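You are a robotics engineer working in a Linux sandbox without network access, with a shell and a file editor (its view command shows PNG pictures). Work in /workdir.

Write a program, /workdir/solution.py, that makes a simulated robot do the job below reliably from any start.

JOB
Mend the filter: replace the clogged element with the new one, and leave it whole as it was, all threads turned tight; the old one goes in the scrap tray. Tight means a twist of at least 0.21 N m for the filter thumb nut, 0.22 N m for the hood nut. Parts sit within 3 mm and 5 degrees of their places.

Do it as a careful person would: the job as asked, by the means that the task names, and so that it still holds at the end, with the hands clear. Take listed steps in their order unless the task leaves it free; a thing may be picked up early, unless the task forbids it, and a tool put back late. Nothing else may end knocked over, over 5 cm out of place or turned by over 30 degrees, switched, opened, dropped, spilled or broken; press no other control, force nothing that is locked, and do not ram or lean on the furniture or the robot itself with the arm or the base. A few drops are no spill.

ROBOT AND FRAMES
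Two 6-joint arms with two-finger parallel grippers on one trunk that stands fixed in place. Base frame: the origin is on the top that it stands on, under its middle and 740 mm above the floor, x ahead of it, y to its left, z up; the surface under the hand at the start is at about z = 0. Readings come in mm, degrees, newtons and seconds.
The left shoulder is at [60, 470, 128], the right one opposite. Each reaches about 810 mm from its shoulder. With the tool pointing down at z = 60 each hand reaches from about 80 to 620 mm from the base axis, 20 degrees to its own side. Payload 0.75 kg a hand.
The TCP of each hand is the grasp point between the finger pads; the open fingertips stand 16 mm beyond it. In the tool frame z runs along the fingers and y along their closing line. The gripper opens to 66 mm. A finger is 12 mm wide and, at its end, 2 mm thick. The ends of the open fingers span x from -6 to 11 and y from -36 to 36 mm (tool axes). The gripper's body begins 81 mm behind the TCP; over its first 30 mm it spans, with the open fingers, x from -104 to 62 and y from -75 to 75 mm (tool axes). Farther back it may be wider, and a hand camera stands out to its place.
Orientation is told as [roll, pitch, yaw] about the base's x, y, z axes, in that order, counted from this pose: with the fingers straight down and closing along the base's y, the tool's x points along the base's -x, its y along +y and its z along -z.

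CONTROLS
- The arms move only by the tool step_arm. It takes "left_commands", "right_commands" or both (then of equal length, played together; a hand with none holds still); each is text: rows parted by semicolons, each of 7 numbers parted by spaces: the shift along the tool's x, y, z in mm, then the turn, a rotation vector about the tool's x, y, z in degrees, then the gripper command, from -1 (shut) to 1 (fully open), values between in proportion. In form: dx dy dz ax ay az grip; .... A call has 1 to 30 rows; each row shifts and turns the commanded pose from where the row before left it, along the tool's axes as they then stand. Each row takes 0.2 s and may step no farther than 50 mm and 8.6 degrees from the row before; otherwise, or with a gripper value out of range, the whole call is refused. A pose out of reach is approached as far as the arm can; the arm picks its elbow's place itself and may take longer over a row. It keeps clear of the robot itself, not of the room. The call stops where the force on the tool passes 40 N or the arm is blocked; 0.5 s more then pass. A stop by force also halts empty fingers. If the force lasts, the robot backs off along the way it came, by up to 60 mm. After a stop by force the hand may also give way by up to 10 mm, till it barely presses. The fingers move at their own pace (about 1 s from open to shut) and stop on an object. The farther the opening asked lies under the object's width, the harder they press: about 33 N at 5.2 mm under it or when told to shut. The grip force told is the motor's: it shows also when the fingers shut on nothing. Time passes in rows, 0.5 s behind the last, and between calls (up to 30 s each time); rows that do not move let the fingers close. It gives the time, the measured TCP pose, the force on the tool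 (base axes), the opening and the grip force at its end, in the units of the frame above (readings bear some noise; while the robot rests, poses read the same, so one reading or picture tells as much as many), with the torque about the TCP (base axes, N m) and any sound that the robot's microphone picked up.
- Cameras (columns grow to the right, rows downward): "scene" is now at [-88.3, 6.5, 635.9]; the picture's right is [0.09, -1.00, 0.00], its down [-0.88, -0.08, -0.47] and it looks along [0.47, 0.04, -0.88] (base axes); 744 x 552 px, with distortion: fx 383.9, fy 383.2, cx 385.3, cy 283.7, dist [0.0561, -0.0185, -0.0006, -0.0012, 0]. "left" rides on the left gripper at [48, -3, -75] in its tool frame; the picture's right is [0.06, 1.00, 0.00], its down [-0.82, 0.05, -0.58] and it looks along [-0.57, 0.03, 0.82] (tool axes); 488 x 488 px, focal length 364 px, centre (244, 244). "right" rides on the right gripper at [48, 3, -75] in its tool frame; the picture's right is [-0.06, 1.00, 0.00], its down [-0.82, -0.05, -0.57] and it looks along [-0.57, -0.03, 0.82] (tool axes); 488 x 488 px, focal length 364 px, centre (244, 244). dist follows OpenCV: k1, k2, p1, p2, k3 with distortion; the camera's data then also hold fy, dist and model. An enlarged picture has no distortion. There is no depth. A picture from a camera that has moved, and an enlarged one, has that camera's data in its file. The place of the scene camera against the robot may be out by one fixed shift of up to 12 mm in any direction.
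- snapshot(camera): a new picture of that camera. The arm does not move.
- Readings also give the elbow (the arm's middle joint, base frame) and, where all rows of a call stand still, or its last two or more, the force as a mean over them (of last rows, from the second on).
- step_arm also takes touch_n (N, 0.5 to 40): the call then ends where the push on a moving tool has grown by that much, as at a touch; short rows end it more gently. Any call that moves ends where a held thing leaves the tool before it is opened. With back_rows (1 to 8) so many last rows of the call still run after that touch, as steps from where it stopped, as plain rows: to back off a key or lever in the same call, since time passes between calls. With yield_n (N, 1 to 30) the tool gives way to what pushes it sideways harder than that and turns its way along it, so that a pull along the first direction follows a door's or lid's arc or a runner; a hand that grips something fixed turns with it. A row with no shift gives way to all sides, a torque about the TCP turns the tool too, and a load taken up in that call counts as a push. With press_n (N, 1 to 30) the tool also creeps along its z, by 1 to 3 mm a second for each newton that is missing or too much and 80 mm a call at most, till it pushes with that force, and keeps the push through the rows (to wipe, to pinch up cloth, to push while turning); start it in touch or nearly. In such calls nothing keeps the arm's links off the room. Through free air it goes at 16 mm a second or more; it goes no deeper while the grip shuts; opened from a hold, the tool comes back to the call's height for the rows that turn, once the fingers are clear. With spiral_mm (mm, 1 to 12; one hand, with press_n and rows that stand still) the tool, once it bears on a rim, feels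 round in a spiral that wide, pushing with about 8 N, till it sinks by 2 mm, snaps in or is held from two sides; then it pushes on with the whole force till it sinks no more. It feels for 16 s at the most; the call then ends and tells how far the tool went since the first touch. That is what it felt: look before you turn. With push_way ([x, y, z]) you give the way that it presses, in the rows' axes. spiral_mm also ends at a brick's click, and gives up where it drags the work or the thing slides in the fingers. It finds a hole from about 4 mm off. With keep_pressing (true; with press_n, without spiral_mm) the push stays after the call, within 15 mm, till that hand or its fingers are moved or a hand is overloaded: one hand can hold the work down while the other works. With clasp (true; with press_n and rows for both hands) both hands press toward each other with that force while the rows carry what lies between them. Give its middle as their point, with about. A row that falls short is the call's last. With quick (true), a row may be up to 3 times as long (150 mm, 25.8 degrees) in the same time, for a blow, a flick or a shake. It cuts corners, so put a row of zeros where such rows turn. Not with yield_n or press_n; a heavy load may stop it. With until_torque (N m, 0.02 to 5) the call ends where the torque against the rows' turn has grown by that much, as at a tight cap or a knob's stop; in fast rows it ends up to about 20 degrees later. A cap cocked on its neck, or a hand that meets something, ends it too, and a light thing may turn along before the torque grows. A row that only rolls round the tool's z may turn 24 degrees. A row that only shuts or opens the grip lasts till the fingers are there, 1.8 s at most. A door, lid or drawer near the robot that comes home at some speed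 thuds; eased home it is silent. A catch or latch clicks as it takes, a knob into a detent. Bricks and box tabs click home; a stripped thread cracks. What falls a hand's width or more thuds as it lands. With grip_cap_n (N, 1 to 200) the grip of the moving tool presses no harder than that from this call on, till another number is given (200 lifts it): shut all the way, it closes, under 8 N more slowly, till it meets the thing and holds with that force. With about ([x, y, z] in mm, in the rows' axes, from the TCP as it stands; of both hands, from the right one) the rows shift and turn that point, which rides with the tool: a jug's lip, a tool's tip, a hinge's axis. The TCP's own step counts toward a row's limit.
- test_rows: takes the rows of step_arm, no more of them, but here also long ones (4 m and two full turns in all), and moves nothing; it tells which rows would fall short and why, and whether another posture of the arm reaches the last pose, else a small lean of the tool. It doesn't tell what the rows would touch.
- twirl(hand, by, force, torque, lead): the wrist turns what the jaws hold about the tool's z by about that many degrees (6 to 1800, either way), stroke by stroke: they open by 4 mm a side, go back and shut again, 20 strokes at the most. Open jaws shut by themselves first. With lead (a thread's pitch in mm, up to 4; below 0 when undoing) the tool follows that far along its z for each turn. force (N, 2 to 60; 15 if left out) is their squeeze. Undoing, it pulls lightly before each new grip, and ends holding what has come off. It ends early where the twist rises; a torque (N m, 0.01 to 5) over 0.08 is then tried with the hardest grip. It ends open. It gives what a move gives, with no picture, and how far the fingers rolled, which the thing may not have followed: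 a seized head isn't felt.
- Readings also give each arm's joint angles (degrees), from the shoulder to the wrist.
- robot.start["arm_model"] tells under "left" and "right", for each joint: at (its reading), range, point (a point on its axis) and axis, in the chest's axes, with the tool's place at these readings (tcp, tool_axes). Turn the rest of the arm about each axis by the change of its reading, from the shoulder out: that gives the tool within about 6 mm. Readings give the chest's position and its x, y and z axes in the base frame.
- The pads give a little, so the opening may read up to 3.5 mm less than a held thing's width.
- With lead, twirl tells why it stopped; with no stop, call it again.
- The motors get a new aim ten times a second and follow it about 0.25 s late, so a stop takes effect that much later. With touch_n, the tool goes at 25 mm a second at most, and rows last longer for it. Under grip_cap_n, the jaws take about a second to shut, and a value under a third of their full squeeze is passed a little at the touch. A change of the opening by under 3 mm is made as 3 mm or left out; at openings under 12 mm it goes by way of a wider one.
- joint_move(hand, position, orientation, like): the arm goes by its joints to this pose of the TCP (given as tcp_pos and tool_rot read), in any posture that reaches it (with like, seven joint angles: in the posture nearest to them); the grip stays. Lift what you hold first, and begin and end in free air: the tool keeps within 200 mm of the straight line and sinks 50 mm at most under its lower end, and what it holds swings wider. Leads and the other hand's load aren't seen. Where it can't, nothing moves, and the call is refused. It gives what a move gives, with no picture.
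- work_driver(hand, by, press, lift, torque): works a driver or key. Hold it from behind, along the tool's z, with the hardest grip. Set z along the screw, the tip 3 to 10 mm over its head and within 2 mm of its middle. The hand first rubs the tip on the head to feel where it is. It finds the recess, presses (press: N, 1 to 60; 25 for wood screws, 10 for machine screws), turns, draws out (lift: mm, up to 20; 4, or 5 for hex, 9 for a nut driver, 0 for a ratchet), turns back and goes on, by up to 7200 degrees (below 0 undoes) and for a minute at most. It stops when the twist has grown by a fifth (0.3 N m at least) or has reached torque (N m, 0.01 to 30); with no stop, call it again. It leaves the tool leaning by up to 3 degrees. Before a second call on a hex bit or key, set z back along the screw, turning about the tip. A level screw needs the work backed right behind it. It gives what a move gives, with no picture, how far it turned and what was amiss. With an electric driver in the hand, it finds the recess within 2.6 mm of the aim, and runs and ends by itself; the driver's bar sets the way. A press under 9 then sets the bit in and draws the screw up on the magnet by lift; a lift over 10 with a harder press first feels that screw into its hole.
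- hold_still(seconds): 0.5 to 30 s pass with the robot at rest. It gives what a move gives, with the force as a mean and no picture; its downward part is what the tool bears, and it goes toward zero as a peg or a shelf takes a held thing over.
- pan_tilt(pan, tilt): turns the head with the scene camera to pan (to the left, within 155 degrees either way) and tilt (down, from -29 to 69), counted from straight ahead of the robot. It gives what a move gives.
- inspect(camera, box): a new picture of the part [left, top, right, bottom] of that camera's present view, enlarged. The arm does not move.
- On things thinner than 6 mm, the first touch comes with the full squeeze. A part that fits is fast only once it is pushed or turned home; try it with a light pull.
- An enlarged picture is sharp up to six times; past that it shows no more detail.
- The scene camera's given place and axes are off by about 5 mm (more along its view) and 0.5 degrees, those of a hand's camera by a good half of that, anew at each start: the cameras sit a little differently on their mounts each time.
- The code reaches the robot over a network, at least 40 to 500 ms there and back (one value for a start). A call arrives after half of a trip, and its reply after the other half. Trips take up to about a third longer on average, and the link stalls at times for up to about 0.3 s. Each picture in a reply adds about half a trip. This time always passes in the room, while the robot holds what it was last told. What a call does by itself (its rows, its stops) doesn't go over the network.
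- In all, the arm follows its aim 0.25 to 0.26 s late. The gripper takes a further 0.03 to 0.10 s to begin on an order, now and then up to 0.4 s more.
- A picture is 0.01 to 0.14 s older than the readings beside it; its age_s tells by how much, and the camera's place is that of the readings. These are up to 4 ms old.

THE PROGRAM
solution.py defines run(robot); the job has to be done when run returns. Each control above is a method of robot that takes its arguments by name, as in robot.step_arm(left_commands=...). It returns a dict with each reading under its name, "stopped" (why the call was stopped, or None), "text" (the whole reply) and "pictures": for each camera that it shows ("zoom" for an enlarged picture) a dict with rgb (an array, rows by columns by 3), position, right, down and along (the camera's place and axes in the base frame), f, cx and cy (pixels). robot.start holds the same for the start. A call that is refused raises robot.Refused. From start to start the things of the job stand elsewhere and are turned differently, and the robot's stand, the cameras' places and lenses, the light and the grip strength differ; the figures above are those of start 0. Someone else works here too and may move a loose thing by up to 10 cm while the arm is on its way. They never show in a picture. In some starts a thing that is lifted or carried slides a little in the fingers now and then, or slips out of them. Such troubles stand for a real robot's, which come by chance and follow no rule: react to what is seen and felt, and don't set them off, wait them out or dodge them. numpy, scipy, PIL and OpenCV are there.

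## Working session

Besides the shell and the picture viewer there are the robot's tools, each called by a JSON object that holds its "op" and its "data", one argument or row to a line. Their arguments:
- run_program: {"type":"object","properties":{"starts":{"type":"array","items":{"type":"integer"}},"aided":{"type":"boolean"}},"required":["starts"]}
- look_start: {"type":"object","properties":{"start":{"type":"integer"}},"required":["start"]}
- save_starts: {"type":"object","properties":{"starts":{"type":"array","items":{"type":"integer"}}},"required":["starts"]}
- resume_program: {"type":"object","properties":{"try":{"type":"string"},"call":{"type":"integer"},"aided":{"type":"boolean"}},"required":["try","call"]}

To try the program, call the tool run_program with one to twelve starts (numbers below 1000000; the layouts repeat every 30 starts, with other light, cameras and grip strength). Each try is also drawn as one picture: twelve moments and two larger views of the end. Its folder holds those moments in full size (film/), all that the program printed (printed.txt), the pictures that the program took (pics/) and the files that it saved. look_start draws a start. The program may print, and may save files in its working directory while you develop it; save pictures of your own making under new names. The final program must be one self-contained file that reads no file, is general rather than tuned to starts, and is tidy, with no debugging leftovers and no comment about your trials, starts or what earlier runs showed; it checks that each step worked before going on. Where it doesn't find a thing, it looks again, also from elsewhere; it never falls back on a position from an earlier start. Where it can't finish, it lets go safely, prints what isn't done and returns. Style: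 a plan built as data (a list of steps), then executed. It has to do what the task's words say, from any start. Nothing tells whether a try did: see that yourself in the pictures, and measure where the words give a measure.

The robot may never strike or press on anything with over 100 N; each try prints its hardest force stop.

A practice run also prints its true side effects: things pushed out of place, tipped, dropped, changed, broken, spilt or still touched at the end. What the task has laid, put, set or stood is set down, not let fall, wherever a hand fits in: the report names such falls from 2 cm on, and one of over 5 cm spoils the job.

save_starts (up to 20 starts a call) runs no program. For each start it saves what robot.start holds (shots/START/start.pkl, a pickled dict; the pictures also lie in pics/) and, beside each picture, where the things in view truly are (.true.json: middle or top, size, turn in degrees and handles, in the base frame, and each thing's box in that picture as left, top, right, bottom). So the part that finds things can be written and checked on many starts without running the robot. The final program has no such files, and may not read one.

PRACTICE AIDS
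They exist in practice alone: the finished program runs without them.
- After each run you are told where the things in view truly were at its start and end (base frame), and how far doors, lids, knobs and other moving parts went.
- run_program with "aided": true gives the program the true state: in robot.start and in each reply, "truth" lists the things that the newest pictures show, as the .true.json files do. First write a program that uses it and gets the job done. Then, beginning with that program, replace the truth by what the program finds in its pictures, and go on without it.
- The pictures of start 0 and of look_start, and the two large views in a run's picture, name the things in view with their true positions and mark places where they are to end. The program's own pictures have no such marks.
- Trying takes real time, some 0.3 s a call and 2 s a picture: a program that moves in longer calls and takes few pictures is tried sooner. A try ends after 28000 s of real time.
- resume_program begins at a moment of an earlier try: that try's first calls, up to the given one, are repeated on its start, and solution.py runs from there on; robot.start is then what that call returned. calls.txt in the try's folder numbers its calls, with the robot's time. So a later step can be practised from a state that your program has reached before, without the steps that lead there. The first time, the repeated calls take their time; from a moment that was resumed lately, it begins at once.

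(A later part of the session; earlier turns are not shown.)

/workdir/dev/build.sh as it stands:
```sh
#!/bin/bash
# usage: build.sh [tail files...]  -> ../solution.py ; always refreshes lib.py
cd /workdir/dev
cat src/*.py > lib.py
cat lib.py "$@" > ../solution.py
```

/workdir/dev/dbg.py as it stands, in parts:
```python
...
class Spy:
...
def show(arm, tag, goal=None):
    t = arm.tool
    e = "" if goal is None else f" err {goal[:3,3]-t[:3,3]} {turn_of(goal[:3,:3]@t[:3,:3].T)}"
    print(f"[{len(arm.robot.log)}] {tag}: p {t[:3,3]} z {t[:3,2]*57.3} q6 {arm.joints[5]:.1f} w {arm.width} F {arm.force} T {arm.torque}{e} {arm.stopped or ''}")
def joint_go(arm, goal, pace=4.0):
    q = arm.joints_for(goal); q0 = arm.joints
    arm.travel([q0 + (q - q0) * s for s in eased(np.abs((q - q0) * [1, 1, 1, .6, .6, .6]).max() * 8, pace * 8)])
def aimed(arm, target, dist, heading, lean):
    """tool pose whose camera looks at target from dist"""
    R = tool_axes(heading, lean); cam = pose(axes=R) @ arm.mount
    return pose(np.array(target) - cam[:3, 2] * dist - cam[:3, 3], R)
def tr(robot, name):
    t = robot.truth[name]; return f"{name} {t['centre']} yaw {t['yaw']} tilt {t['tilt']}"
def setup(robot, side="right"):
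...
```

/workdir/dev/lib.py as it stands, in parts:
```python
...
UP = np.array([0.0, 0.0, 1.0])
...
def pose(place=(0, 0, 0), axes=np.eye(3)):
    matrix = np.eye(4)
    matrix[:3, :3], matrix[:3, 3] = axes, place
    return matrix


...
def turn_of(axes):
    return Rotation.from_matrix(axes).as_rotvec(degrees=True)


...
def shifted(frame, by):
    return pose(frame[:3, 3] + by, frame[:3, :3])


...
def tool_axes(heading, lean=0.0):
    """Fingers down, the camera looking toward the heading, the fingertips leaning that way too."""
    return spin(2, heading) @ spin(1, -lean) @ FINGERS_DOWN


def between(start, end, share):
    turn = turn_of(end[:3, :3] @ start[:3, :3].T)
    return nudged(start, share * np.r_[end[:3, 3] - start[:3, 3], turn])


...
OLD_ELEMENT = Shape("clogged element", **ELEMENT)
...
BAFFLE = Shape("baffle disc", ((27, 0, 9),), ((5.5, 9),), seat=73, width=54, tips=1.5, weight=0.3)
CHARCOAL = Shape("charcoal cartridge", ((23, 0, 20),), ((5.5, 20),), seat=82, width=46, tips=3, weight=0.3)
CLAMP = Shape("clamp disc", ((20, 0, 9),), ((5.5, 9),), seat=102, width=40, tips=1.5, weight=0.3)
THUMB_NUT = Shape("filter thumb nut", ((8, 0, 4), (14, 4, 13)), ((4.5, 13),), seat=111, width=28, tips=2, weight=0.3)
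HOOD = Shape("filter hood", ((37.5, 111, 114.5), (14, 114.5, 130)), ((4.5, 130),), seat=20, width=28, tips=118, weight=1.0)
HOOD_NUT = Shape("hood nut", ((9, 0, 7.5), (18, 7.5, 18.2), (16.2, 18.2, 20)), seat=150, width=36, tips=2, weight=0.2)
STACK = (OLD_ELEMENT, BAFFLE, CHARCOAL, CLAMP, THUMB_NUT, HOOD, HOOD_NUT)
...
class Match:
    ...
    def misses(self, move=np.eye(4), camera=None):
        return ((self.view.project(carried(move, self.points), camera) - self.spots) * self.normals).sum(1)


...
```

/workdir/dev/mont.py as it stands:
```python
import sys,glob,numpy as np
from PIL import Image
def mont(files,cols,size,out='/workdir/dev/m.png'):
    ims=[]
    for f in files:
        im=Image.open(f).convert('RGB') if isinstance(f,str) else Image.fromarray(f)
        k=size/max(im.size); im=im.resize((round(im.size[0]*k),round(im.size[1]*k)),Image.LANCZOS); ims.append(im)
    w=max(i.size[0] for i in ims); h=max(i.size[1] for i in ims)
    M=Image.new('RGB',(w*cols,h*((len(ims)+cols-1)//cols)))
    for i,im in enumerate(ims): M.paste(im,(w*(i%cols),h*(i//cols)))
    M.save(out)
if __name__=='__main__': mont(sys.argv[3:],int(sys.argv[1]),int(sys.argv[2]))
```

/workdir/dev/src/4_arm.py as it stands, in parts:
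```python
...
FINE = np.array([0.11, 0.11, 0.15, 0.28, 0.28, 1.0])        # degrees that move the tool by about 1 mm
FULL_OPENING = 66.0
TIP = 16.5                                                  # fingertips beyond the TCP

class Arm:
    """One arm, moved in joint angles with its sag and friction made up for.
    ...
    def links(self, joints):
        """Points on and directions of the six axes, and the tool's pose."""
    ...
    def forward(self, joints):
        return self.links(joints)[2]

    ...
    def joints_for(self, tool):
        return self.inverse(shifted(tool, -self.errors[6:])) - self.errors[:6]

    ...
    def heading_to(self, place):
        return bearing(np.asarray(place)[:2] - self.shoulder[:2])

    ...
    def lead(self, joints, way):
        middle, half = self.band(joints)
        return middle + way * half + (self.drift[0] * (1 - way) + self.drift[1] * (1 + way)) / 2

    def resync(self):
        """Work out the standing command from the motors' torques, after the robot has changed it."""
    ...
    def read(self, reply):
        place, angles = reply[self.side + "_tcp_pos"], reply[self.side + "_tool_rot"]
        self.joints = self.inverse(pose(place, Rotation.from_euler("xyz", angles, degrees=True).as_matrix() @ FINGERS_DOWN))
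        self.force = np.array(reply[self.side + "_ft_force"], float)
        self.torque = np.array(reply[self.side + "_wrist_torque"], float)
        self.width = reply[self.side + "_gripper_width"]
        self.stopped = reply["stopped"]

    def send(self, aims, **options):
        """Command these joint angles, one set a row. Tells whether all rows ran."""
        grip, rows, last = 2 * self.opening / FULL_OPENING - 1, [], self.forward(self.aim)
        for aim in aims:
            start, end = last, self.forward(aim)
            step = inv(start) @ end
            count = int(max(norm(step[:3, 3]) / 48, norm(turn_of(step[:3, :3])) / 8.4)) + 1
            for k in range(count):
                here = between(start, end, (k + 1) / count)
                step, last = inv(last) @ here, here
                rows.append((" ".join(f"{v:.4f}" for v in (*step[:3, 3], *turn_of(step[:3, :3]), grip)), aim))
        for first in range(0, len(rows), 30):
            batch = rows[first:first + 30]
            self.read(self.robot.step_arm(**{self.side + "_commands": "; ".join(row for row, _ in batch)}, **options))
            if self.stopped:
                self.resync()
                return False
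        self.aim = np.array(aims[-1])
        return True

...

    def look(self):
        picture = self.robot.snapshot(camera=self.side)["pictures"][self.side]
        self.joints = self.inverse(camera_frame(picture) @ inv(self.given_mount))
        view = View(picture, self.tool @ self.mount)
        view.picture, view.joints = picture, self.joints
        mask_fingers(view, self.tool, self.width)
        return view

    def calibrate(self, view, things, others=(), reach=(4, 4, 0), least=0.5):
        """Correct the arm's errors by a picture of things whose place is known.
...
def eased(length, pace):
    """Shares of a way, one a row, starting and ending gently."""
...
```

```bash
cd /workdir/dev; python3 - <<'E'
s=open('src/4_arm.py').read()
old=s[s.index('    def send('):s.index('    def look(')]
new='''    def play(self, rows, **options):
        """Run rows of (shift, turn, opening). Tells whether they all ran."""
        for first in range(0, len(rows), 30):
            text = "; ".join(" ".join(f"{v:.4f}" for v in (*shift, *turn, 2 * opening / FULL_OPENING - 1))
                             for shift, turn, opening in rows[first:first + 30])
            self.read(self.robot.step_arm(**{self.side + "_commands": text}, **options))
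            if self.stopped:
                self.resync()
                return False
        return True

    def rows_to(self, aims):
        """Rows that take the command through these joint angles."""
        rows, last = [], self.forward(self.aim)
        for self.aim in aims:
            start, end = last, self.forward(self.aim)
            step = inv(start) @ end
            count = int(max(norm(step[:3, 3]) / 48, norm(turn_of(step[:3, :3])) / 8.4)) + 1
            for k in range(count):
                here = between(start, end, (k + 1) / count)
                step, last = inv(last) @ here, here
                rows.append((step[:3, 3], turn_of(step[:3, :3]), self.opening))
        return rows

    def rows_to_relax(self):
        """Rows that put the command in the middle of the bands, where the arm neither pushes nor creeps."""
        self.way = np.zeros(6)
        return self.rows_to([self.joints + self.lead(self.joints, self.way)])

    def rows_to_grip(self, opening):
        self.opening = float(np.clip(opening, 0, FULL_OPENING))
        return [(STILL, STILL, self.opening)] * 3

    def rows_to_roll(self, degrees, pace=23.0):
        """Rows that turn the hand about its own axis, clockwise as seen from the wrist."""
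        count = int(abs(degrees) / pace) + 1
        self.aim = self.aim + np.eye(6)[5] * self.mirror * degrees
        return [(STILL, UP * degrees / count, self.opening)] * count

    def relax(self):
        self.play(self.rows_to_relax())

    def grip(self, opening):
        self.play(self.rows_to_relax() + self.rows_to_grip(self.opening)[:2] + self.rows_to_grip(opening))

    def learn(self, moving):
        """Joints that have just been moving rest at the end of their band: note where that is."""
        short = np.clip(self.aim - self.joints - self.lead(self.joints, self.way), -1, 1) * moving
        self.drift += short * np.array([np.where(self.way > 0, 0.7, 1), np.where(self.way < 0, 0.7, 1)])
        self.drift = np.clip(self.drift, -1, 1)

    def follow(self, path, **options):
        """Lead the joints through the path, taking up their slack first. Tells whether all rows ran."""
        aims, last = [], self.joints
        for k, joints in enumerate(path):
            ahead = path[min(k + 2, len(path) - 1)] - last
            self.way = np.where(np.abs(ahead) > 0.3 * FINE, np.sign(ahead), self.way)
            if k == 0:
                aims.append(last + self.lead(last, 0.8 * self.way))
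            aims.append(joints + self.lead(joints, self.way))
            last = joints
        return self.play(self.rows_to(aims), **options)

    def travel(self, path):
        """Follow the path through free air."""
        before = self.joints
        done = self.follow(path)
        if done:
            self.learn(0.6 * ((self.joints - before) * self.way > 0.5))
        return done

    def line(self, goal, pace, start=None):
        """Joint angles along the straight way to the goal, pace a row at most, eased at both ends."""
        start = self.tool if start is None else start
        length = max(norm(goal[:3, 3] - start[:3, 3]), 2 * norm(turn_of(goal[:3, :3] @ start[:3, :3].T)))
        return [self.joints_for(between(start, goal, share)) for share in eased(length, pace)]

    def miss(self, goal):
        """The shift and the turn that lead from the tool to the goal."""
        tool = self.tool
        return np.r_[goal[:3, 3] - tool[:3, 3], turn_of(goal[:3, :3] @ tool[:3, :3].T)]

    def close_in(self, goal, within=(0.5, 1.0)):
        """Creep up on a near goal, to within so much (sideways, up or down).

        The shoulder has by far the most slack, so the other joints make up for its small misses.
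        A joint that turns round takes up less than its slack, so as not to overshoot.
        """
        unit = np.array([within[0], within[0], within[1], within[0], within[0], 3.0])
        for _ in range(8):
            before, miss = self.joints, self.miss(goal) / unit
            if np.abs(miss).max() < 1:
                break
            points, axes, tool = self.links(before + self.errors[:6])
            effect = np.c_[np.radians(np.cross(axes, tool[:3, 3] - points)), axes].T / unit[:, None]
            steps = [np.linalg.lstsq(effect * used, miss, rcond=None)[0] for used in ([1, 0, 1, 1, 1, 1], [1] * 6)]
            step = steps[int(np.abs(miss - effect @ steps[0]).max() > 0.7)]
            step[norm(effect, axis=0) * np.abs(step) < 0.3] = 0
            turning = (step != 0) & (np.sign(step) != self.way)
            self.way = np.where(turning, np.sign(step), self.way)
            if not self.play(self.rows_to([step + np.where(turning, before + self.lead(before, 0.8 * self.way), self.aim)])):
                return False
            self.learn((self.joints - before) * self.way > 0.4 * FINE)
        return True

    def go(self, goal, pace=8.0, within=(0.5, 1.0)):
        """Go straight to the goal through free air."""
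        far = np.abs(self.miss(goal)).max() > 4
        return (not far or self.travel(self.line(goal, pace))) and self.close_in(goal, within)

'''
s=s.replace(old,new)
s=s.replace("FULL_OPENING = 66.0\n","STILL = np.zeros(3)\nFULL_OPENING = 66.0\n")
open('src/4_arm.py','w').write(s)
E
cat > x3.py <<'E'
LOOSE = (3, 3)
def grasp_pose(shape, frame, heading, lean=0, ahead=2.0):
    R = tool_axes(heading, lean)
    return pose(frame[:3, 3] + shape.tips * UP - R @ [ahead, 0, TIP], R)
def unscrew(robot, A, L, shape, F, h):
    z = shape.seat
    def at(z): return grasp_pose(shape, pose(F + z * UP), h + 160, 0, 0.7)
    joint_go(A, shifted(at(z), (190 - z) * UP)); A.go(shifted(at(z), (190 - z) * UP), within=LOOSE)
    for k in range(16):
        g = at(z); A.go(g, 5); show(A, "at", g)
        A.grip(0); w = A.width
        A.play(A.rows_to_roll(-320, 16)); show(A, "turned", g)
        z0 = A.tool[2, 3]; z += (z0 - g[2, 3]) * 0 + 320 / 360 * (1.0 if shape is HOOD_NUT else 1.25)
        A.follow(A.line(shifted(A.tool, 10 * UP), 3)); L.look(); print("  rise", round(A.tool[2, 3] - z0, 2), w, A.width, tr(robot, shape.name))
        if A.tool[2, 3] > z0 + 2.5: break
        A.play(A.rows_to_relax() + A.rows_to_grip(0)[:2] + A.rows_to_grip(shape.width + 12) + A.rows_to_roll(320))
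def lift_park(robot, A, L, shape, F, spot, lean=0, ahead=2.0):
    R = A.tool[:3, :3]
    top = pose(F + (170 + shape.tips) * UP - R @ [ahead, 0, TIP], R)
    A.go(top, 5, LOOSE); show(A, "lifted", top); A.relax(); A.look(); robot.inspect(camera="left", box=[164, 200, 324, 360]); L.look(); print(tr(robot, shape.name))
    g = grasp_pose(shape, pose(np.r_[spot, 0]), A.heading_to(spot), lean, ahead)
    joint_go(A, shifted(g, 175 * UP), 3); A.go(shifted(g, 8 * UP), 12, (1, 2)); show(A, "over spot", g)
    A.follow(A.line(shifted(g, -8 * UP), 3)); show(A, "pressed", g)
    A.grip(66); show(A, "opened", g); A.look(); print(tr(robot, shape.name))
    A.go(shifted(g, 50 * UP), 10, LOOSE); A.relax(); A.look()
    A.go(shifted(g, max(200 - g[2, 3], 60) * UP), 15, LOOSE)
def run(robot):
    robot = Spy(robot)
    A, L, F, things, inner = setup(robot)
    h = A.heading_to(F)
    g = pose(F + 205 * UP, tool_axes(h)); joint_go(A, g); A.relax()
    v = A.look(); print("cal", A.calibrate(v, things, inner, least=0.3), A.errors)
    spots = {HOOD_NUT: (130, -150), HOOD: (380, -430), THUMB_NUT: (190, -230), CLAMP: (270, -290), CHARCOAL: (370, -250), BAFFLE: (390, -140), OLD_ELEMENT: (110, -240)}
    for shape in STACK[::-1]:
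        print("==========", shape.name)
        lean = {HOOD: 20, OLD_ELEMENT: 10}.get(shape, 0)
        if shape in (HOOD_NUT, THUMB_NUT):
            unscrew(robot, A, L, shape, F, h)
        else:
            g = grasp_pose(shape, pose(F + shape.seat * UP), h, lean)
            joint_go(A, shifted(g, (200 - g[2, 3]) * UP)); A.go(shifted(g, (200 - g[2, 3]) * UP), within=LOOSE); A.relax(); A.look()
            A.go(g, 6); show(A, "at", g); A.grip(0); show(A, "shut", g); A.look(); L.look()
        A.load = shape.weight
        lift_park(robot, A, L, shape, F, spots[shape], lean, 0.7 if shape in (HOOD_NUT, THUMB_NUT) else 2.0)
        A.load = 0
        L.look(); robot.inspect(camera="left", box=[164, 20, 324, 180]); robot.inspect(camera="left", box=[164, 130, 324, 290])
    for dh, lean, dist, z in ((0, 0, 200, 100), (45, 20, 220, 90), (-45, 30, 220, 90)):
        joint_go(A, aimed(A, F + z * UP, dist, h + dh, lean)); A.relax(); A.look()
    pickle.dump(robot.log, open("log.pkl", "wb"))
    pickle.dump([(a.errors, a.doubt, a.mount, a.given_mount) for a in (A, L)], open("cal.pkl", "wb"))
E
./build.sh dbg.py x3.py; python3 -c "import sys; sys.path.insert(0,'..'); import solution"
```

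```text
(no output)
```

{"op": "run_program", "data": {
  "starts": [0],
  "aided": true
}}

```text
start 0: the program ran to its end; ended at 711 s after 352 calls; force stops 33, the hardest at 46 N; side effects: none; picture: runs/012_start0/film.png
truly, at the start (base frame, mm): new element middle [269.0, -170.0, 23.0], turned -55.0 degrees; baffle disc middle [270.0, 0.0, 78.0], turned -90.0 degrees; charcoal cartridge middle [270.0, 0.0, 92.0], turned -90.0 degrees; filter hood middle [270.0, 0.0, 85.0], turned -90.0 degrees; hood nut middle [270.0, 0.0, 160.0], turned -90.0 degrees; clogged element middle [270.0, 0.0, 51.0], turned -90.0 degrees; scrap tray top [167.0, 188.0, 4.0], turned -63.0 degrees; scrap tray middle [167.0, 188.0, 15.0], turned -63.0 degrees; filter leaflet middle [611.0, -2.0, 133.0], turned -93.0 degrees
truly, at the end (base frame, mm): new element middle [269.0, -170.0, 23.0], turned -55.0 degrees; baffle disc middle [270.0, 0.0, 78.0], turned -90.0 degrees; charcoal cartridge middle [270.0, 0.0, 92.0], turned -90.0 degrees; clamp disc middle [270.0, 0.0, 107.0], turned -90.0 degrees; filter hood middle [270.0, 0.0, 85.0], turned 79.0 degrees; filter thumb nut middle [270.0, 0.0, 118.0], turned -90.0 degrees; hood nut middle [270.0, 0.0, 165.0], turned -61.0 degrees; clogged element middle [270.0, 0.0, 51.0], turned -90.0 degrees; scrap tray top [167.0, 188.0, 4.0], turned -63.0 degrees; scrap tray middle [167.0, 188.0, 15.0], turned -63.0 degrees; filter leaflet middle [611.0, -2.0, 133.0], turned -93.0 degrees
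row 6 (right hand): the force on the tool passed its limit at 40 N (the readings are from after the stop); the commanded pose is now the measured one
[308] pressed: p [269.11  -1.16 153.43] z [ -0.48   4.24 -57.14] q6 -0.4 w 29.0 F [ -8.3 -16.8 -11. ] T [ 0.34 -0.12 -0.01] err [ 122.3  -137.42 -135.43] [ -4.28   0.26 -19.74] stopped in row 6 (right hand): the force on the tool passed its limit at 40 N (the readings are from after the stop); the commanded pose is now the measured one
[309] opened: p [256.04   4.39 154.68] z [ -1.71   4.84 -57.07] q6 -0.5 w 64.9 F [ 1.3 19.2 14.4] T [-0.44  0.    0.  ] err [ 135.38 -142.98 -136.68] [ -5.1   -0.81 -20.85] 
baffle disc [270.0, 0.0, 78.0] yaw -90.0 tilt 0
========== clogged element
[321] at: p [268.5   -0.92 153.97] z [  5.13  11.88 -55.82] q6 -0.5 w 66.0 F [ -6.6 -11.8  -6. ] T [ 0.37 -0.16  0.03] err [  1.13   0.1  -74.37] [-2.86  1.08  0.08] stopped in row 18 (right hand): the force on the tool passed its limit at 44 N (the readings are from after the stop); the commanded pose is now the measured one
[322] shut: p [269.58  -0.49 153.92] z [  5.48  12.04 -55.75] q6 -0.7 w 29.7 F [ 3.2  2.1 -0.5] T [-0.03  0.28  0.04] err [  0.06  -0.32 -74.32] [-3.01  1.47 -0.07] 
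[325] lifted: p [269.49  -0.78 154.03] z [  4.81  10.52 -56.12] q6 -0.7 w 29.7 F [-1.9 -4.1 -1.8] T [ 0.26 -0.12  0.05] err [-0.26 -0.91 67.49] [ 1.56 -0.63  0.  ] stopped in row 9 (right hand): the force on the tool passed its limit at 42 N (the readings are from after the stop); the commanded pose is now the measured one
clogged element [270.0, 0.0, 51.0] yaw -90.0 tilt 0
[331] over spot: p [269.43  -1.51 154.06] z [  5.84  12.8  -55.55] q6 -1.9 w 29.4 F [ -6.1 -12.3  -9.7] T [ 0.43 -0.09  0.05] err [-159.62 -239.36 -102.46] [-3.89  1.68 10.55] stopped in row 5 (right hand): the force on the tool passed its limit at 40 N (the readings are from after the stop); the commanded pose is now the measured one
[332] pressed: p [269.53  -1.41 154.05] z [  6.51  13.89 -55.21] q6 -1.7 w 29.4 F [-4.4 -8.7 -1.2] T [ 0.2  -0.15 -0.06] err [-159.72 -239.47 -102.46] [-5.08  2.25 10.62] stopped in row 6 (right hand): the force on the tool passed its limit at 40 N (the readings are from after the stop); the commanded pose is now the measured one
[333] opened: p [269.83  -1.41 154.75] z [  6.52  13.88 -55.21] q6 -1.7 w 66.0 F [ 3.3  5.6 -1.2] T [ 0.07 -0.11  0.02] err [-160.02 -239.47 -103.16] [-5.08  2.26 10.63] 
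clogged element [270.0, 0.0, 51.0] yaw -90.0 tilt 0
```

```bash
cd /workdir/runs/012_start0; sed -n 9,42p printed.txt | cut -c1-230
```

```text
cal 0.8038740920096852 [ 0.78 -0.5   0.49 -1.87 -1.34  0.45 -1.71  0.25 -0.61]
========== hood nut
[40] at: p [269.04  -0.93 168.1 ] z [  0.01   0.13 -57.3 ] q6 -160.6 w 66.0 F [11.2 25.3  6.5] T [-0.34  0.08 -0.05] err [0.47 0.43 0.4 ] [-0.13  0.01 -0.02] 
[42] turned: p [269.35  -1.43 168.5 ] z [ -0.   -0.1 -57.3] q6 -175.0 w 34.0 F [-11.6 -24.1 -10.5] T [ 0.39 -0.25 -0.07] err [ 0.16  0.93 -0.  ] [  0.1   -0.02 -14.41] 
  rise 0.01 34.0 34.0 hood nut [270.0, 0.0, 160.0] yaw -75.0 tilt 0
[54] at: p [276.5   -5.81 156.62] z [ -2.06   1.66 -57.24] q6 175.3 w 48.8 F [ 1.  14.   3.1] T [-0.16 -0.05 -0.01] err [-6.98  5.3  12.77] [ -2.04  -1.71 -22.2 ] 
[56] turned: p [268.22  -0.85 154.07] z [ -3.29   2.52 -57.15] q6 -143.9 w 30.1 F [-6.3 11.3 -0.7] T [ 0.01  0.04 -0.04] err [ 1.29  0.35 15.31] [-1.98 -3.66 18.12] 
  rise 0.02 48.8 29.9 hood nut [270.0, 0.0, 161.0] yaw -120.0 tilt 0
[68] at: p [276.25  -8.17 155.49] z [ -5.9    4.49 -56.82] q6 175.1 w 49.7 F [-5.3 24.1  5.7] T [-0.46 -0.67  0.05] err [-6.74  7.67 14.79] [ -5.5   -5.06 -20.24] 
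[70] turned: p [302.74 -25.21 153.58] z [ -4.8    3.8  -56.97] q6 -109.5 w 0.0 F [-0.3  0.4  0.2] T [ 0.23 -0.12 -0.04] err [-33.23  24.71  16.7 ] [-1.03 -6.32 58.14] stopped in row 19 (right hand): the held thing left the tool; t
  rise 11.63 49.9 0.0 hood nut [270.0, 0.0, 161.0] yaw 77.0 tilt 0
[76] lifted: p [289.25  -9.02 186.26] z [ -3.72   2.37 -57.13] q6 -104.1 w 0.0 F [3.4 5.5 4.1] T [-0.12  0.15  0.05] err [-18.6    7.97   2.21] [1.92 0.81 1.83] stopped in row 1 (right hand): the force on the tool passed its limit
hood nut [270.0, 0.0, 162.0] yaw 79.0 tilt 0
[82] over spot: p [ 130.21 -148.48   26.63] z [  0.23   0.32 -57.3 ] q6 -0.5 w 0.0 F [0.4 3.2 6.3] T [-0.41  0.08  0.05] err [-0.06 -0.84 -8.13] [-0.32  0.23 -0.04] 
[83] pressed: p [ 131.19 -148.06   16.37] z [ -0.02   0.27 -57.3 ] q6 -0.8 w 0.0 F [-0.3 -1.3 27.4] T [-0.81  0.13  0.17] err [-1.04 -1.25  2.13] [-0.27 -0.02  0.22] 
[84] opened: p [ 133.38 -148.22   16.8 ] z [  0.29   0.29 -57.3 ] q6 -0.8 w 66.0 F [ 0.1 -3.  -1.2] T [ 0.01 -0.03  0.1 ] err [-3.23 -1.09  1.7 ] [-0.29  0.29  0.11] 
hood nut [270.0, 0.0, 161.0] yaw 77.0 tilt 0
========== filter hood
[104] at: p [267.9   -2.98 154.52] z [  7.78  17.73 -53.93] q6 -0.8 w 66.0 F [1.  4.4 9.6] T [-0.43  0.09  0.06] err [ 0.57 -0.46 -0.33] [ 0.19 -0.18 -0.15] 
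[105] shut: p [268.41  -3.77 154.32] z [  7.86  17.59 -53.96] q6 -0.7 w 30.4 F [-1.6 -2.5  0.4] T [ 0.34 -0.16 -0.01] err [ 0.06  0.33 -0.13] [ 0.32 -0.14 -0.02] 
[108] lifted: p [266.69  -7.51 159.24] z [  6.84  15.34 -54.78] q6 -0.8 w 31.5 F [-2.3 -1.7  0.5] T [ 0.27 -0.08  0.03] err [  1.81   4.17 144.97] [ 2.36 -1.06 -0.02] stopped in row 10 (right hand): the force on the tool passed it
filter hood [271.0, 0.0, 85.0] yaw 1.0 tilt 0
[114] over spot: p [265.36  -9.34 157.83] z [  5.56  18.31 -54.01] q6 0.1 w 31.3 F [ -5.4 -10.5 -10.1] T [ 0.68  0.05 -0.1 ] err [ 110.9  -421.12  -23.64] [ -2.38  -2.67 -56.48] stopped in row 6 (right hand): the force on the tool
[115] pressed: p [265.34  -9.36 157.59] z [  6.01  19.52 -53.54] q6 0.5 w 31.1 F [ -6.7 -10.4  -9.9] T [ 0.58 -0.18 -0.11] err [ 110.92 -421.11  -23.4 ] [ -3.5   -1.74 -55.92] stopped in row 6 (right hand): the force on the tool p
[116] opened: p [262.85  -8.69 156.83] z [  5.55  19.57 -53.57] q6 0.6 w 66.0 F [1.6 1.3 6.3] T [-0.3   0.06  0.06] err [ 113.41 -421.78  -22.65] [ -3.8   -2.19 -55.86] 
filter hood [271.0, 0.0, 85.0] yaw 1.0 tilt 0
========== filter thumb nut
[132] at: p [268.55  -1.81 152.44] z [  1.18   1.94 -57.26] q6 -160.2 w 66.0 F [ -6.7 -14.6  -6.8] T [ 0.36 -0.21 -0.01] err [  0.97   1.31 -22.94] [-1.94  1.17  0.26] stopped in row 1 (right hand): the force on the tool passed it
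[134] turned: p [269.14  -1.51 152.38] z [  1.46   2.31 -57.23] q6 -174.7 w 29.7 F [ 8.1 18.1  8.8] T [-0.19  0.6  -0.09] err [  0.38   1.01 -22.88] [ -2.11   1.74 -14.26] 
  rise 0.0 29.7 29.7 filter thumb nut [270.0, 0.0, 118.0] yaw -90.0 tilt 0
[145] at: p [271.95  -5.81 153.11] z [ -0.34   4.36 -57.13] q6 175.9 w 39.8 F [ 0.   0.8 -1.1] T [-0.16  0.14  0.  ] err [ -2.44   5.31 -22.5 ] [ -4.38   0.5  -21.95] stopped in row 2 (right hand): the force on the tool passed its
[147] turned: p [268.78  -0.41 154.13] z [ -0.47   5.42 -57.04] q6 -143.2 w 29.9 F [1.9 7.9 0. ] T [ 0.52  0.18 -0.11] err [  0.73  -0.1  -23.52] [-5.3  -1.35 18.52] 
  rise 0.13 30.1 29.9 filter thumb nut [270.0, 0.0, 118.0] yaw -90.0 tilt 0
[159] at: p [270.35  -1.72 154.65] z [ -3.99   7.29 -56.69] q6 175.1 w 38.4 F [ 2.5 21.2 22.4] T [-0.39 -0.22  0.12] err [ -0.84   1.22 -22.92] [ -7.97  -2.61 -20.99] 
```

```bash
cd /workdir/dev; python3 - <<'E'
s=open('src/4_arm.py').read()
s=s.replace('''    def look(self):''','''    def feel(self, goal, lag=5.0, start=None):
        """Go toward the goal by short steps till something holds the tool back by `lag`. Tells whether it does."""
        start = self.tool if start is None else start
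        way = goal[:3, 3] - start[:3, 3]
        length, gone, last = norm(way), 0.0, self.joints
        while gone < length:
            behind = gone - (self.tool[:3, 3] - start[:3, 3]) @ way / length
            if behind > lag:
                return True
            gone = min(gone + max(lag + 1 - max(behind, 0), 2), length)
            joints = self.joints_for(between(start, goal, gone / length))
            self.way = np.where(np.abs(joints - last) > 0.2 * FINE, np.sign(joints - last), self.way)
            if not self.play(self.rows_to([q + self.lead(q, self.way) for q in ((last + joints) / 2, joints)])):
                return True
            last = joints
        return self.miss(goal)[:3] @ way / length > lag

    def look(self):''')
open('src/4_arm.py','w').write(s)
s=open('x3.py').read()
s=s.replace("h + 160","h - 160").replace("A.follow(A.line(shifted(g, -8 * UP), 3)); show","print(A.feel(shifted(g, -15 * UP))); show")
open('x3.py','w').write(s)
s=open('dbg.py').read()
s=s.replace("def joint_go(","""    if arm.stopped and STRICT: pickle.dump(arm.robot.log, open("log.pkl", "wb")); raise SystemExit
STRICT = True
def joint_go(""")
open('dbg.py','w').write(s)
E
./build.sh dbg.py x3.py; python3 -c "import sys; sys.path.insert(0,'..'); import solution"
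```

```text
(no output)
```

{"op": "run_program", "data": {
  "starts": [0],
  "aided": true
}}

```text
start 0: the program ran to its end; ended at 390 s after 193 calls; force stops 1, the hardest at 40 N; side effects: mist nut is still touched; picture: runs/013_start0/film.png
truly, at the start (base frame, mm): new element middle [269.0, -170.0, 23.0], turned -55.0 degrees; baffle disc middle [270.0, 0.0, 78.0], turned -90.0 degrees; charcoal cartridge middle [270.0, 0.0, 92.0], turned -90.0 degrees; filter hood middle [270.0, 0.0, 85.0], turned -90.0 degrees; hood nut middle [270.0, 0.0, 160.0], turned -90.0 degrees; clogged element middle [270.0, 0.0, 51.0], turned -90.0 degrees; scrap tray top [167.0, 188.0, 4.0], turned -63.0 degrees; scrap tray middle [167.0, 188.0, 15.0], turned -63.0 degrees; filter leaflet middle [611.0, -2.0, 133.0], turned -93.0 degrees
truly, at the end (base frame, mm): new element middle [269.0, -170.0, 23.0], turned -55.0 degrees; baffle disc middle [270.0, 0.0, 78.0], turned -90.0 degrees; charcoal cartridge middle [270.0, 0.0, 92.0], turned -90.0 degrees; clamp disc middle [270.0, 0.0, 107.0], turned -90.0 degrees; filter hood middle [382.0, -429.0, 65.0], turned -148.0 degrees; filter thumb nut middle [270.0, 0.0, 120.0], turned -120.0 degrees; hood nut middle [130.0, -145.0, 10.0], turned -165.0 degrees; clogged element middle [270.0, 0.0, 51.0], turned -90.0 degrees; scrap tray top [167.0, 188.0, 4.0], turned -63.0 degrees; scrap tray middle [167.0, 188.0, 15.0], turned -63.0 degrees; filter leaflet middle [611.0, -2.0, 133.0], turned -93.0 degrees

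hood nut [269.0, -1.0, 180.0] yaw -17.0 tilt 1
[124] over spot: p [ 129.79 -148.59   26.23] z [ -0.26  -0.61 -57.3 ] q6 -0.6 w 34.7 F [ -3.2 -12.2  -0.8] T [ 0.37 -0.13  0.04] err [ 0.36 -0.72 -7.73] [ 0.61 -0.26  0.34] 
True
[127] pressed: p [ 130.03 -147.65   19.01] z [ -0.14   0.08 -57.3 ] q6 -0.6 w 34.7 F [ 0.8  0.7 20.8] T [-0.59 -0.05  0.04] err [ 0.12 -1.67 -0.51] [-0.08 -0.14  0.39] 
[128] opened: p [ 129.14 -147.59   19.09] z [ -0.4    0.22 -57.3 ] q6 -1.4 w 65.8 F [-0.5  1.7 -1. ] T [-0.07 -0.02  0.01] err [ 1.01 -1.73 -0.59] [-0.23 -0.4  -0.11] 
hood nut [130.0, -145.0, 10.0] yaw -165.0 tilt 0
========== filter hood
[148] at: p [268.12  -4.08 154.17] z [  7.87  17.78 -53.9 ] q6 -1.0 w 66.0 F [ 2.4  7.7 12.6] T [-0.29  0.38  0.05] err [0.35 0.65 0.02] [ 0.15 -0.07 -0.18] 
[149] shut: p [267.36  -5.21 154.43] z [  7.64  17.56 -54.  ] q6 -1.2 w 27.1 F [ 4.3 10.5  3.5] T [-0.43  0.   -0.01] err [ 1.11  1.77 -0.24] [ 0.39 -0.28 -0.3 ] 
[157] lifted: p [268.11  -4.27 307.15] z [  7.67  17.93 -53.88] q6 -1.4 w 27.1 F [ -9.3 -18.7 -15. ] T [ 0.27 -0.06  0.03] err [ 0.46  0.94 -2.93] [-0.34  0.19 -0.34] 
filter hood [271.0, 1.0, 238.0] yaw -89.0 tilt 1
[165] over spot: p [ 376.74 -430.04  143.14] z [ 19.21   2.41 -53.93] q6 -0.8 w 27.1 F [  0.5   1.4 -10.2] T [ 0.12 -0.35 -0.02] err [-0.47 -0.43 -8.95] [ 0.13 -0.24 -0.31] 
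True
[168] pressed: p [ 378.77 -431.01  133.52] z [ 20.03   2.57 -53.63] q6 -1.3 w 27.1 F [ 3.1 -0.3 21.8] T [-0.02  0.67  0.06] err [-2.5   0.54  0.67] [ 0.01  0.64 -0.41] 
[169] opened: p [ 378.56 -431.12  134.02] z [ 20.1    2.61 -53.59] q6 -1.8 w 66.0 F [ 2.8  0.9 -1.4] T [ 0.02 -0.41  0.03] err [-2.29  0.65  0.17] [ 0.1   0.74 -0.77] 
filter hood [382.0, -429.0, 65.0] yaw -148.0 tilt 0
========== filter thumb nut
[188] at: p [270.48  -1.1  128.95] z [  0.01  -0.39 -57.3 ] q6 159.7 w 66.0 F [ -7.9 -17.2  -4.3] T [0.   0.08 0.02] err [-0.53  0.4   0.55] [0.39 0.01 0.4 ] 
[190] turned: p [270.26  -0.1  130.87] z [  0.16   0.02 -57.3 ] q6 -159.6 w 26.9 F [-2.2 -1.6  0.2] T [-0.37 -0.08 -0.05] err [-0.31 -0.6  -1.37] [-0.07  0.14 41.1 ] 
  rise 3.56 26.9 26.7 filter thumb nut [270.0, 0.0, 120.0] yaw -125.0 tilt 0
[193] lifted: p [269.28  -0.76 139.22] z [ -0.88  -2.05 -57.26] q6 -159.7 w 26.2 F [ 7.8 17.4 14.1] T [-0.48  0.18  0.02] err [ 0.24  0.36 49.28] [ 1.71 -0.83 -0.1 ] stopped in row 9 (right hand): the force on the tool passed its limit at 40 N (the readings are from after the stop); the commanded pose is now the measured one
```

```bash
cd /workdir/runs/013_start0; sed -n 10,36p printed.txt | cut -c1-190; ls pics/*.png | tail -24 | tr '\n' ' '; python3 ../../dev/mont.py 5 390 $(ls pics/*.png | tail -20)
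```

```text
========== hood nut
[46] at: p [269.44  -0.36 168.54] z [ -0.08  -0.3  -57.3 ] q6 159.4 w 66.0 F [-0.9 -3.9  3. ] T [-0.37  0.11  0.01] err [ 0.51 -0.34 -0.04] [ 0.3  -0.08  0.06] 
[48] turned: p [269.94  -0.26 169.08] z [  0.16  -0.14 -57.3 ] q6 -160.1 w 34.7 F [ -3.8 -10.1  -1.1] T [-0.13 -0.4  -0.06] err [ 0.01 -0.44 -0.58] [ 0.08  0.2  40.55] 
  rise 0.38 34.7 34.7 hood nut [270.0, 0.0, 161.0] yaw -130.0 tilt 0
[59] at: p [269.85  -0.87 169.1 ] z [  0.34   0.07 -57.3 ] q6 159.3 w 47.6 F [ -7.1 -14.8  -4.9] T [-0.13  0.14 -0.04] err [0.1  0.17 0.29] [-0.07  0.34 -0.08] 
[61] turned: p [269.74  -0.38 171.2 ] z [  0.29   0.42 -57.3 ] q6 -160.1 w 34.5 F [ -3.9 -11.7  -0.5] T [ 0.18  0.23 -0.04] err [ 0.21 -0.32 -1.81] [-0.51  0.13 40.54] 
  rise 0.06 34.5 34.5 hood nut [270.0, 0.0, 162.0] yaw -172.0 tilt 0
[67] at: p [270.14  -0.26 169.48] z [  0.14   0.08 -57.3 ] q6 159.1 w 48.3 F [-0.3 -1.8 -8.2] T [ 0.37 -0.11  0.02] err [-0.19 -0.43  0.8 ] [-0.08  0.14 -0.16] 
[69] turned: p [270.54   0.04 169.9 ] z [  0.29   0.27 -57.3 ] q6 -160.6 w 34.0 F [ -9.  -17.1  -8.9] T [ 0.08 -0.13 -0.1 ] err [-0.59 -0.74  0.38] [-0.36  0.19 40.14] 
  rise 0.06 34.0 34.0 hood nut [270.0, 0.0, 163.0] yaw 148.0 tilt 0
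[80] at: p [270.94  -0.46 170.75] z [ -0.06  -0.02 -57.3 ] q6 158.9 w 48.1 F [-10.7 -22.5  -8.7] T [ 0.29 -0.21 -0.01] err [-0.99 -0.24  0.41] [ 0.02 -0.06 -0.24] 
[82] turned: p [269.84  -0.26 171.65] z [ -0.05  -0.1  -57.3 ] q6 -160.7 w 34.7 F [ 5.2 12.4  8.7] T [-0.58 -0.1  -0.01] err [ 0.11 -0.44 -0.49] [ 0.12 -0.01 39.98] 
  rise 0.05 34.7 34.7 hood nut [270.0, 0.0, 164.0] yaw 106.0 tilt 0
[93] at: p [269.75  -1.17 170.16] z [  0.03  -0.11 -57.3 ] q6 159.3 w 47.8 F [ 3.7  6.7 -2.6] T [-0.18 -0.01  0.01] err [0.2  0.47 1.9 ] [0.11 0.03 0.05] 
[95] turned: p [269.35  -0.98 169.65] z [  0.01  -0.   -57.3 ] q6 -160.0 w 34.0 F [ -5.8 -13.1  -4.6] T [ 0.45 -0.04 -0.06] err [0.6  0.28 2.4 ] [-0.    0.01 40.65] 
  rise 0.07 34.0 34.0 hood nut [270.0, 0.0, 164.0] yaw 64.0 tilt 0
[101] at: p [269.64  -0.95 172.54] z [ -0.1   -0.38 -57.3 ] q6 159.8 w 48.1 F [-0.8 -0.9 -8.2] T [ 0.4  -0.1   0.01] err [0.31 0.25 0.4 ] [ 0.38 -0.1   0.49] 
[103] turned: p [269.44  -0.85 172.76] z [  0.01  -0.27 -57.3 ] q6 -159.6 w 34.3 F [-3.2 -3.7  0.2] T [ 0.11 -0.3  -0.03] err [0.51 0.16 0.19] [ 0.25  0.1  41.08] 
  rise 0.06 34.5 34.3 hood nut [270.0, 0.0, 165.0] yaw 24.0 tilt 0
[109] at: p [270.13  -0.35 174.78] z [  0.14   0.09 -57.3 ] q6 159.4 w 48.3 F [ 0.1 -0.3 -6.6] T [ 0.1  -0.08  0.01] err [-0.18 -0.35 -0.95] [-0.09  0.14  0.07] 
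[111] turned: p [270.13   0.15 175.67] z [  0.01   0.14 -57.3 ] q6 -159.9 w 34.7 F [4.2 7.9 3.5] T [-0.14  0.08  0.  ] err [-0.17 -0.85 -1.84] [-0.14 -0.05 40.8 ] 
  rise 9.3 34.7 34.7 hood nut [270.0, 0.0, 175.0] yaw -17.0 tilt 0
[114] lifted: p [269.7   -0.33 189.2 ] z [  0.13   0.42 -57.3 ] q6 -160.2 w 34.7 F [-12.7 -24.4 -11. ] T [ 0.31 -0.2  -0.03] err [-0.19 -0.25 -0.7 ] [-0.15  0.13  0.02] 
hood nut [269.0, -1.0, 180.0] yaw -17.0 tilt 1
[124] over spot: p [ 129.79 -148.59   26.23] z [ -0.26  -0.61 -57.3 ] q6 -0.6 w 34.7 F [ -3.2 -12.2  -0.8] T [ 0.37 -0.13  0.04] err [ 0.36 -0.72 -7.73] [ 0.61 -0.26  0.34] 
True
[127] pressed: p [ 130.03 -147.65   19.01] z [ -0.14   0.08 -57.3 ] q6 -0.6 w 34.7 F [ 0.8  0.7 20.8] T [-0.59 -0.05  0.04] err [ 0.12 -1.67 -0.51] [-0.08 -0.14  0.39] 
pics/107_left.png pics/122_left.png pics/132_left.png pics/141_left.png pics/144_right.png pics/145_zoom.png pics/146_left.png pics/159_right.png pics/162_right.png pics/164_left.png pics/165_zoom.png pics/166_zoom.png pics/170_right.png pics/182_right.png pics/183_left.png pics/192_right.png pics/193_zoom.png pics/194_left.png pics/204_right.png pics/207_right.png pics/209_left.png pics/210_zoom.png pics/211_zoom.png pics/228_left.png 
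```

View /workdir/dev/m.png

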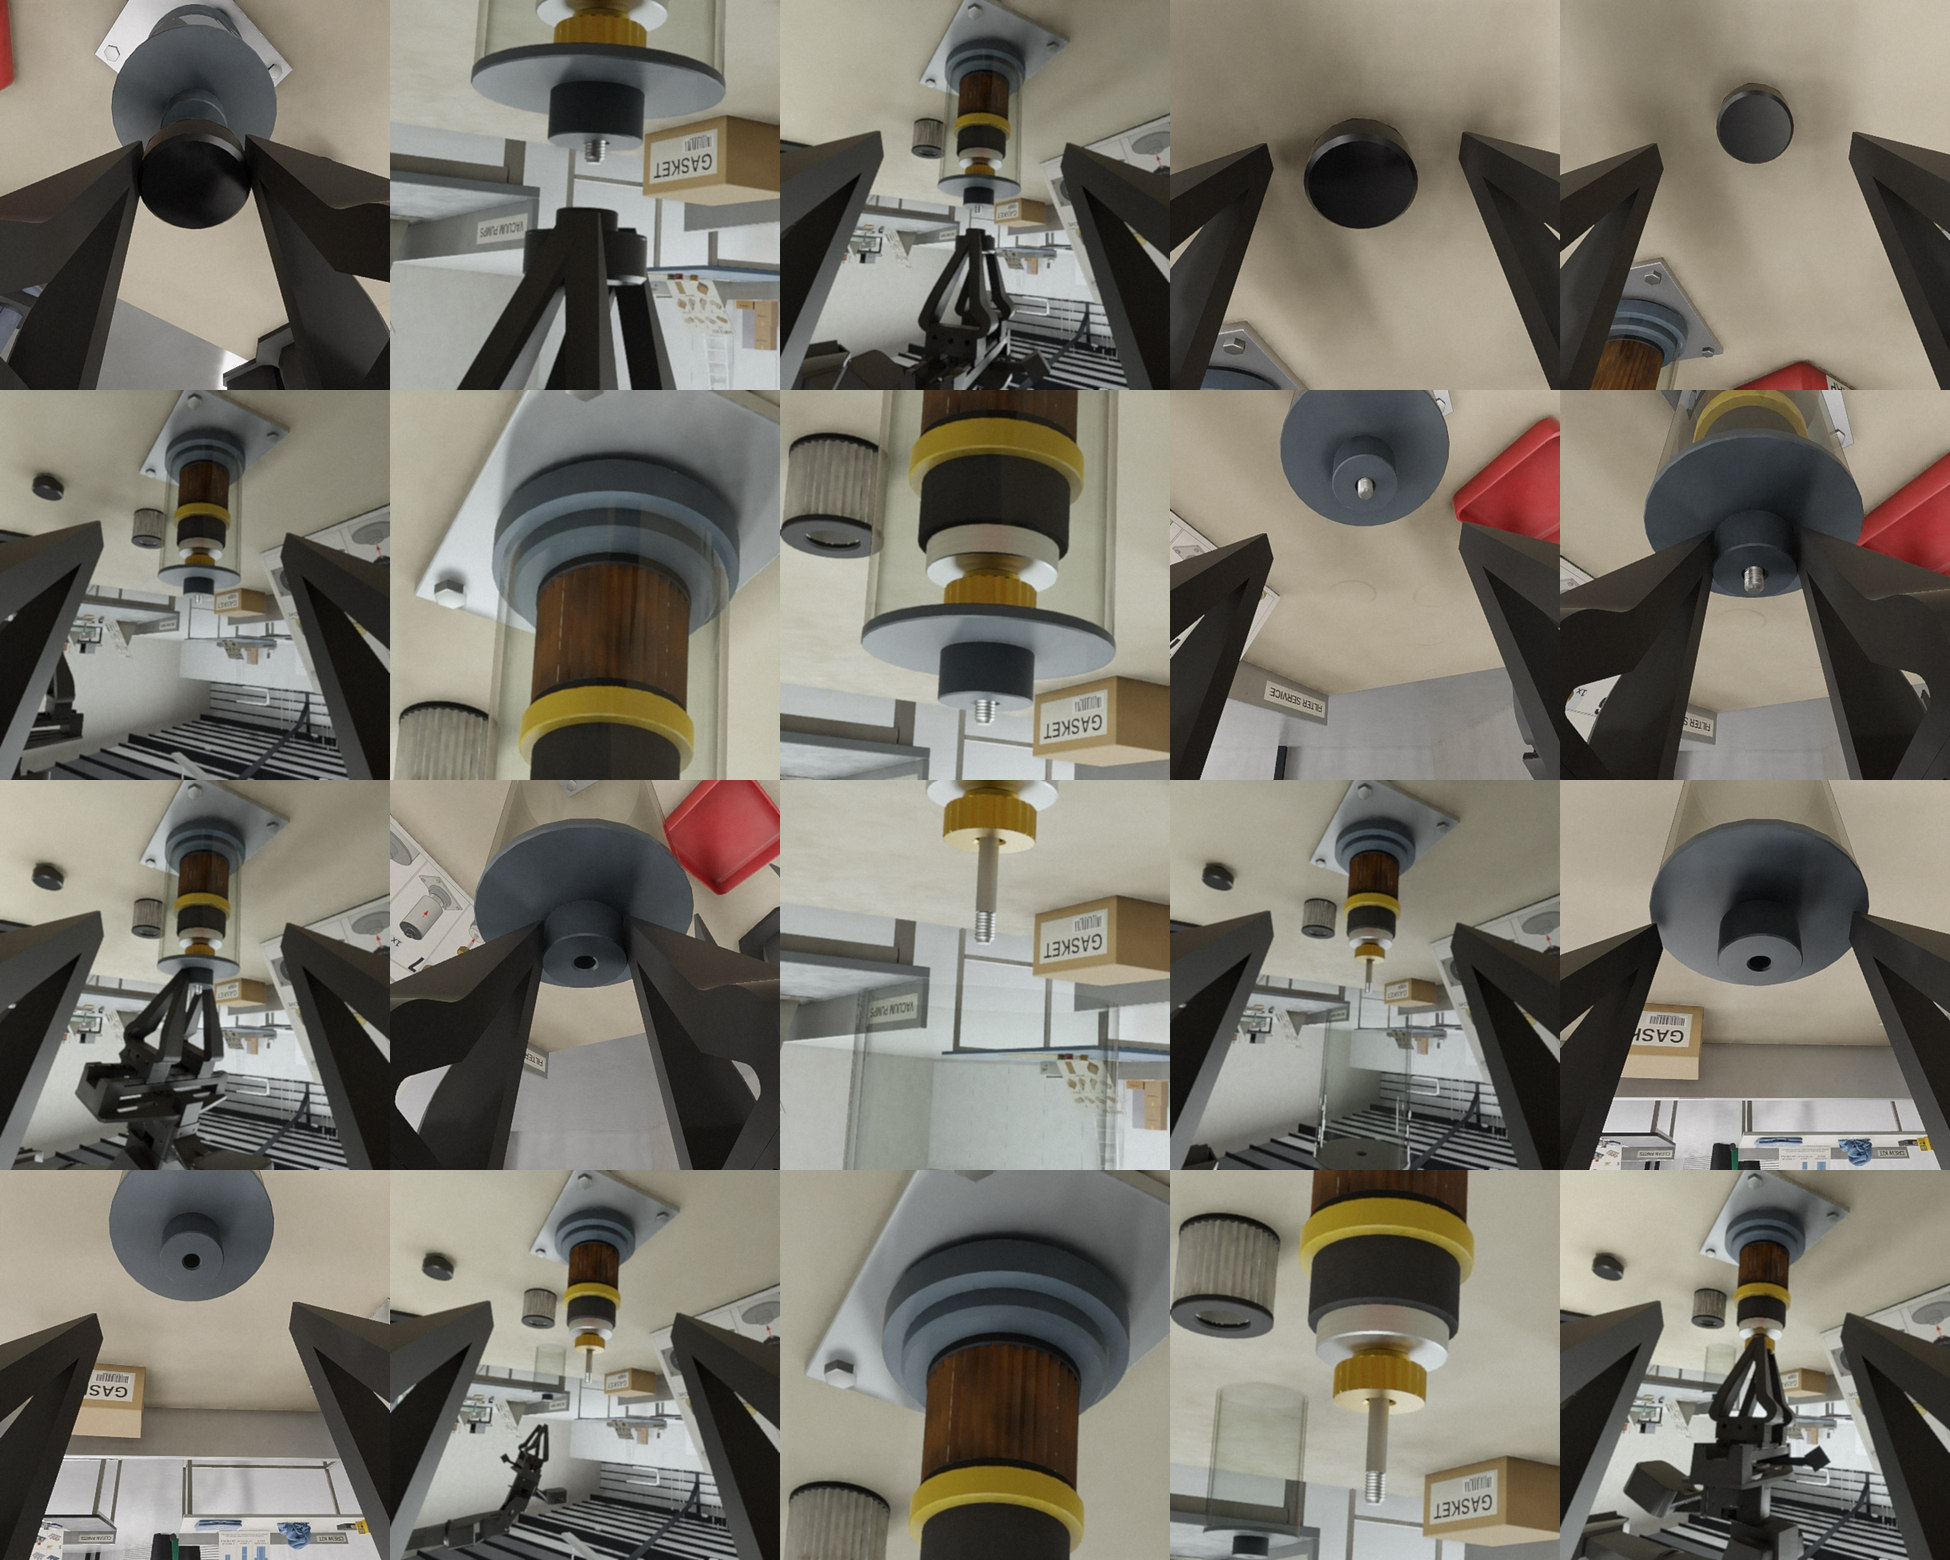

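```bash
cd /workdir/dev; cat >> dbg.py <<'E'
def checkpoint(robot, tag, *state):
    n = len(robot.log) + getattr(robot, "base", 0)
    arms = [a for a in state if isinstance(a, Arm)]
    for a in arms: a.robot = None
    pickle.dump((n, [("arm", a.__dict__) if isinstance(a, Arm) else ("x", a) for a in state], robot.truth), open(f"ck_{tag}.pkl", "wb"))
    for a in arms: a.robot = robot
    print("CHECKPOINT", tag, "call", n)
def restore(robot, path):
    n, state, truth = pickle.load(open(path, "rb"))
    robot.base = n; robot.truth = truth; out = []
    for kind, v in state:
        if kind == "arm":
            a = Arm.__new__(Arm); a.__dict__.update(v); a.robot = robot; v = a
        out.append(v)
    return out
E
python3 - <<'E'
s=open('x3.py').read()
s=s.replace('''        print("==========", shape.name)
''','''        print("==========", shape.name); checkpoint(robot, shape.name.split()[1], A, L, F)
''')
s=s.replace("if A.tool[2, 3] > z0 + 2.5: break","robot.inspect(camera='left', box=[194, 170, 294, 270]) if shape is THUMB_NUT and k < 3 else 0\n        if A.tool[2, 3] > z0 + 6.5: break")
s=s.replace('show(A, "turned", g)','show(A, "turned", g); L.look(); print("  ", tr(robot, shape.name))')
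s=s.replace("z += (z0 - g[2, 3]) * 0 + 320 / 360 * (1.0 if shape is HOOD_NUT else 1.25)","z = robot.truth[shape.name]['foot_top_z'][0]")
open('x3.py','w').write(s)
E
./build.sh dbg.py x3.py; python3 -c "import sys; sys.path.insert(0,'..'); import solution"
```

```text
(no output)
```

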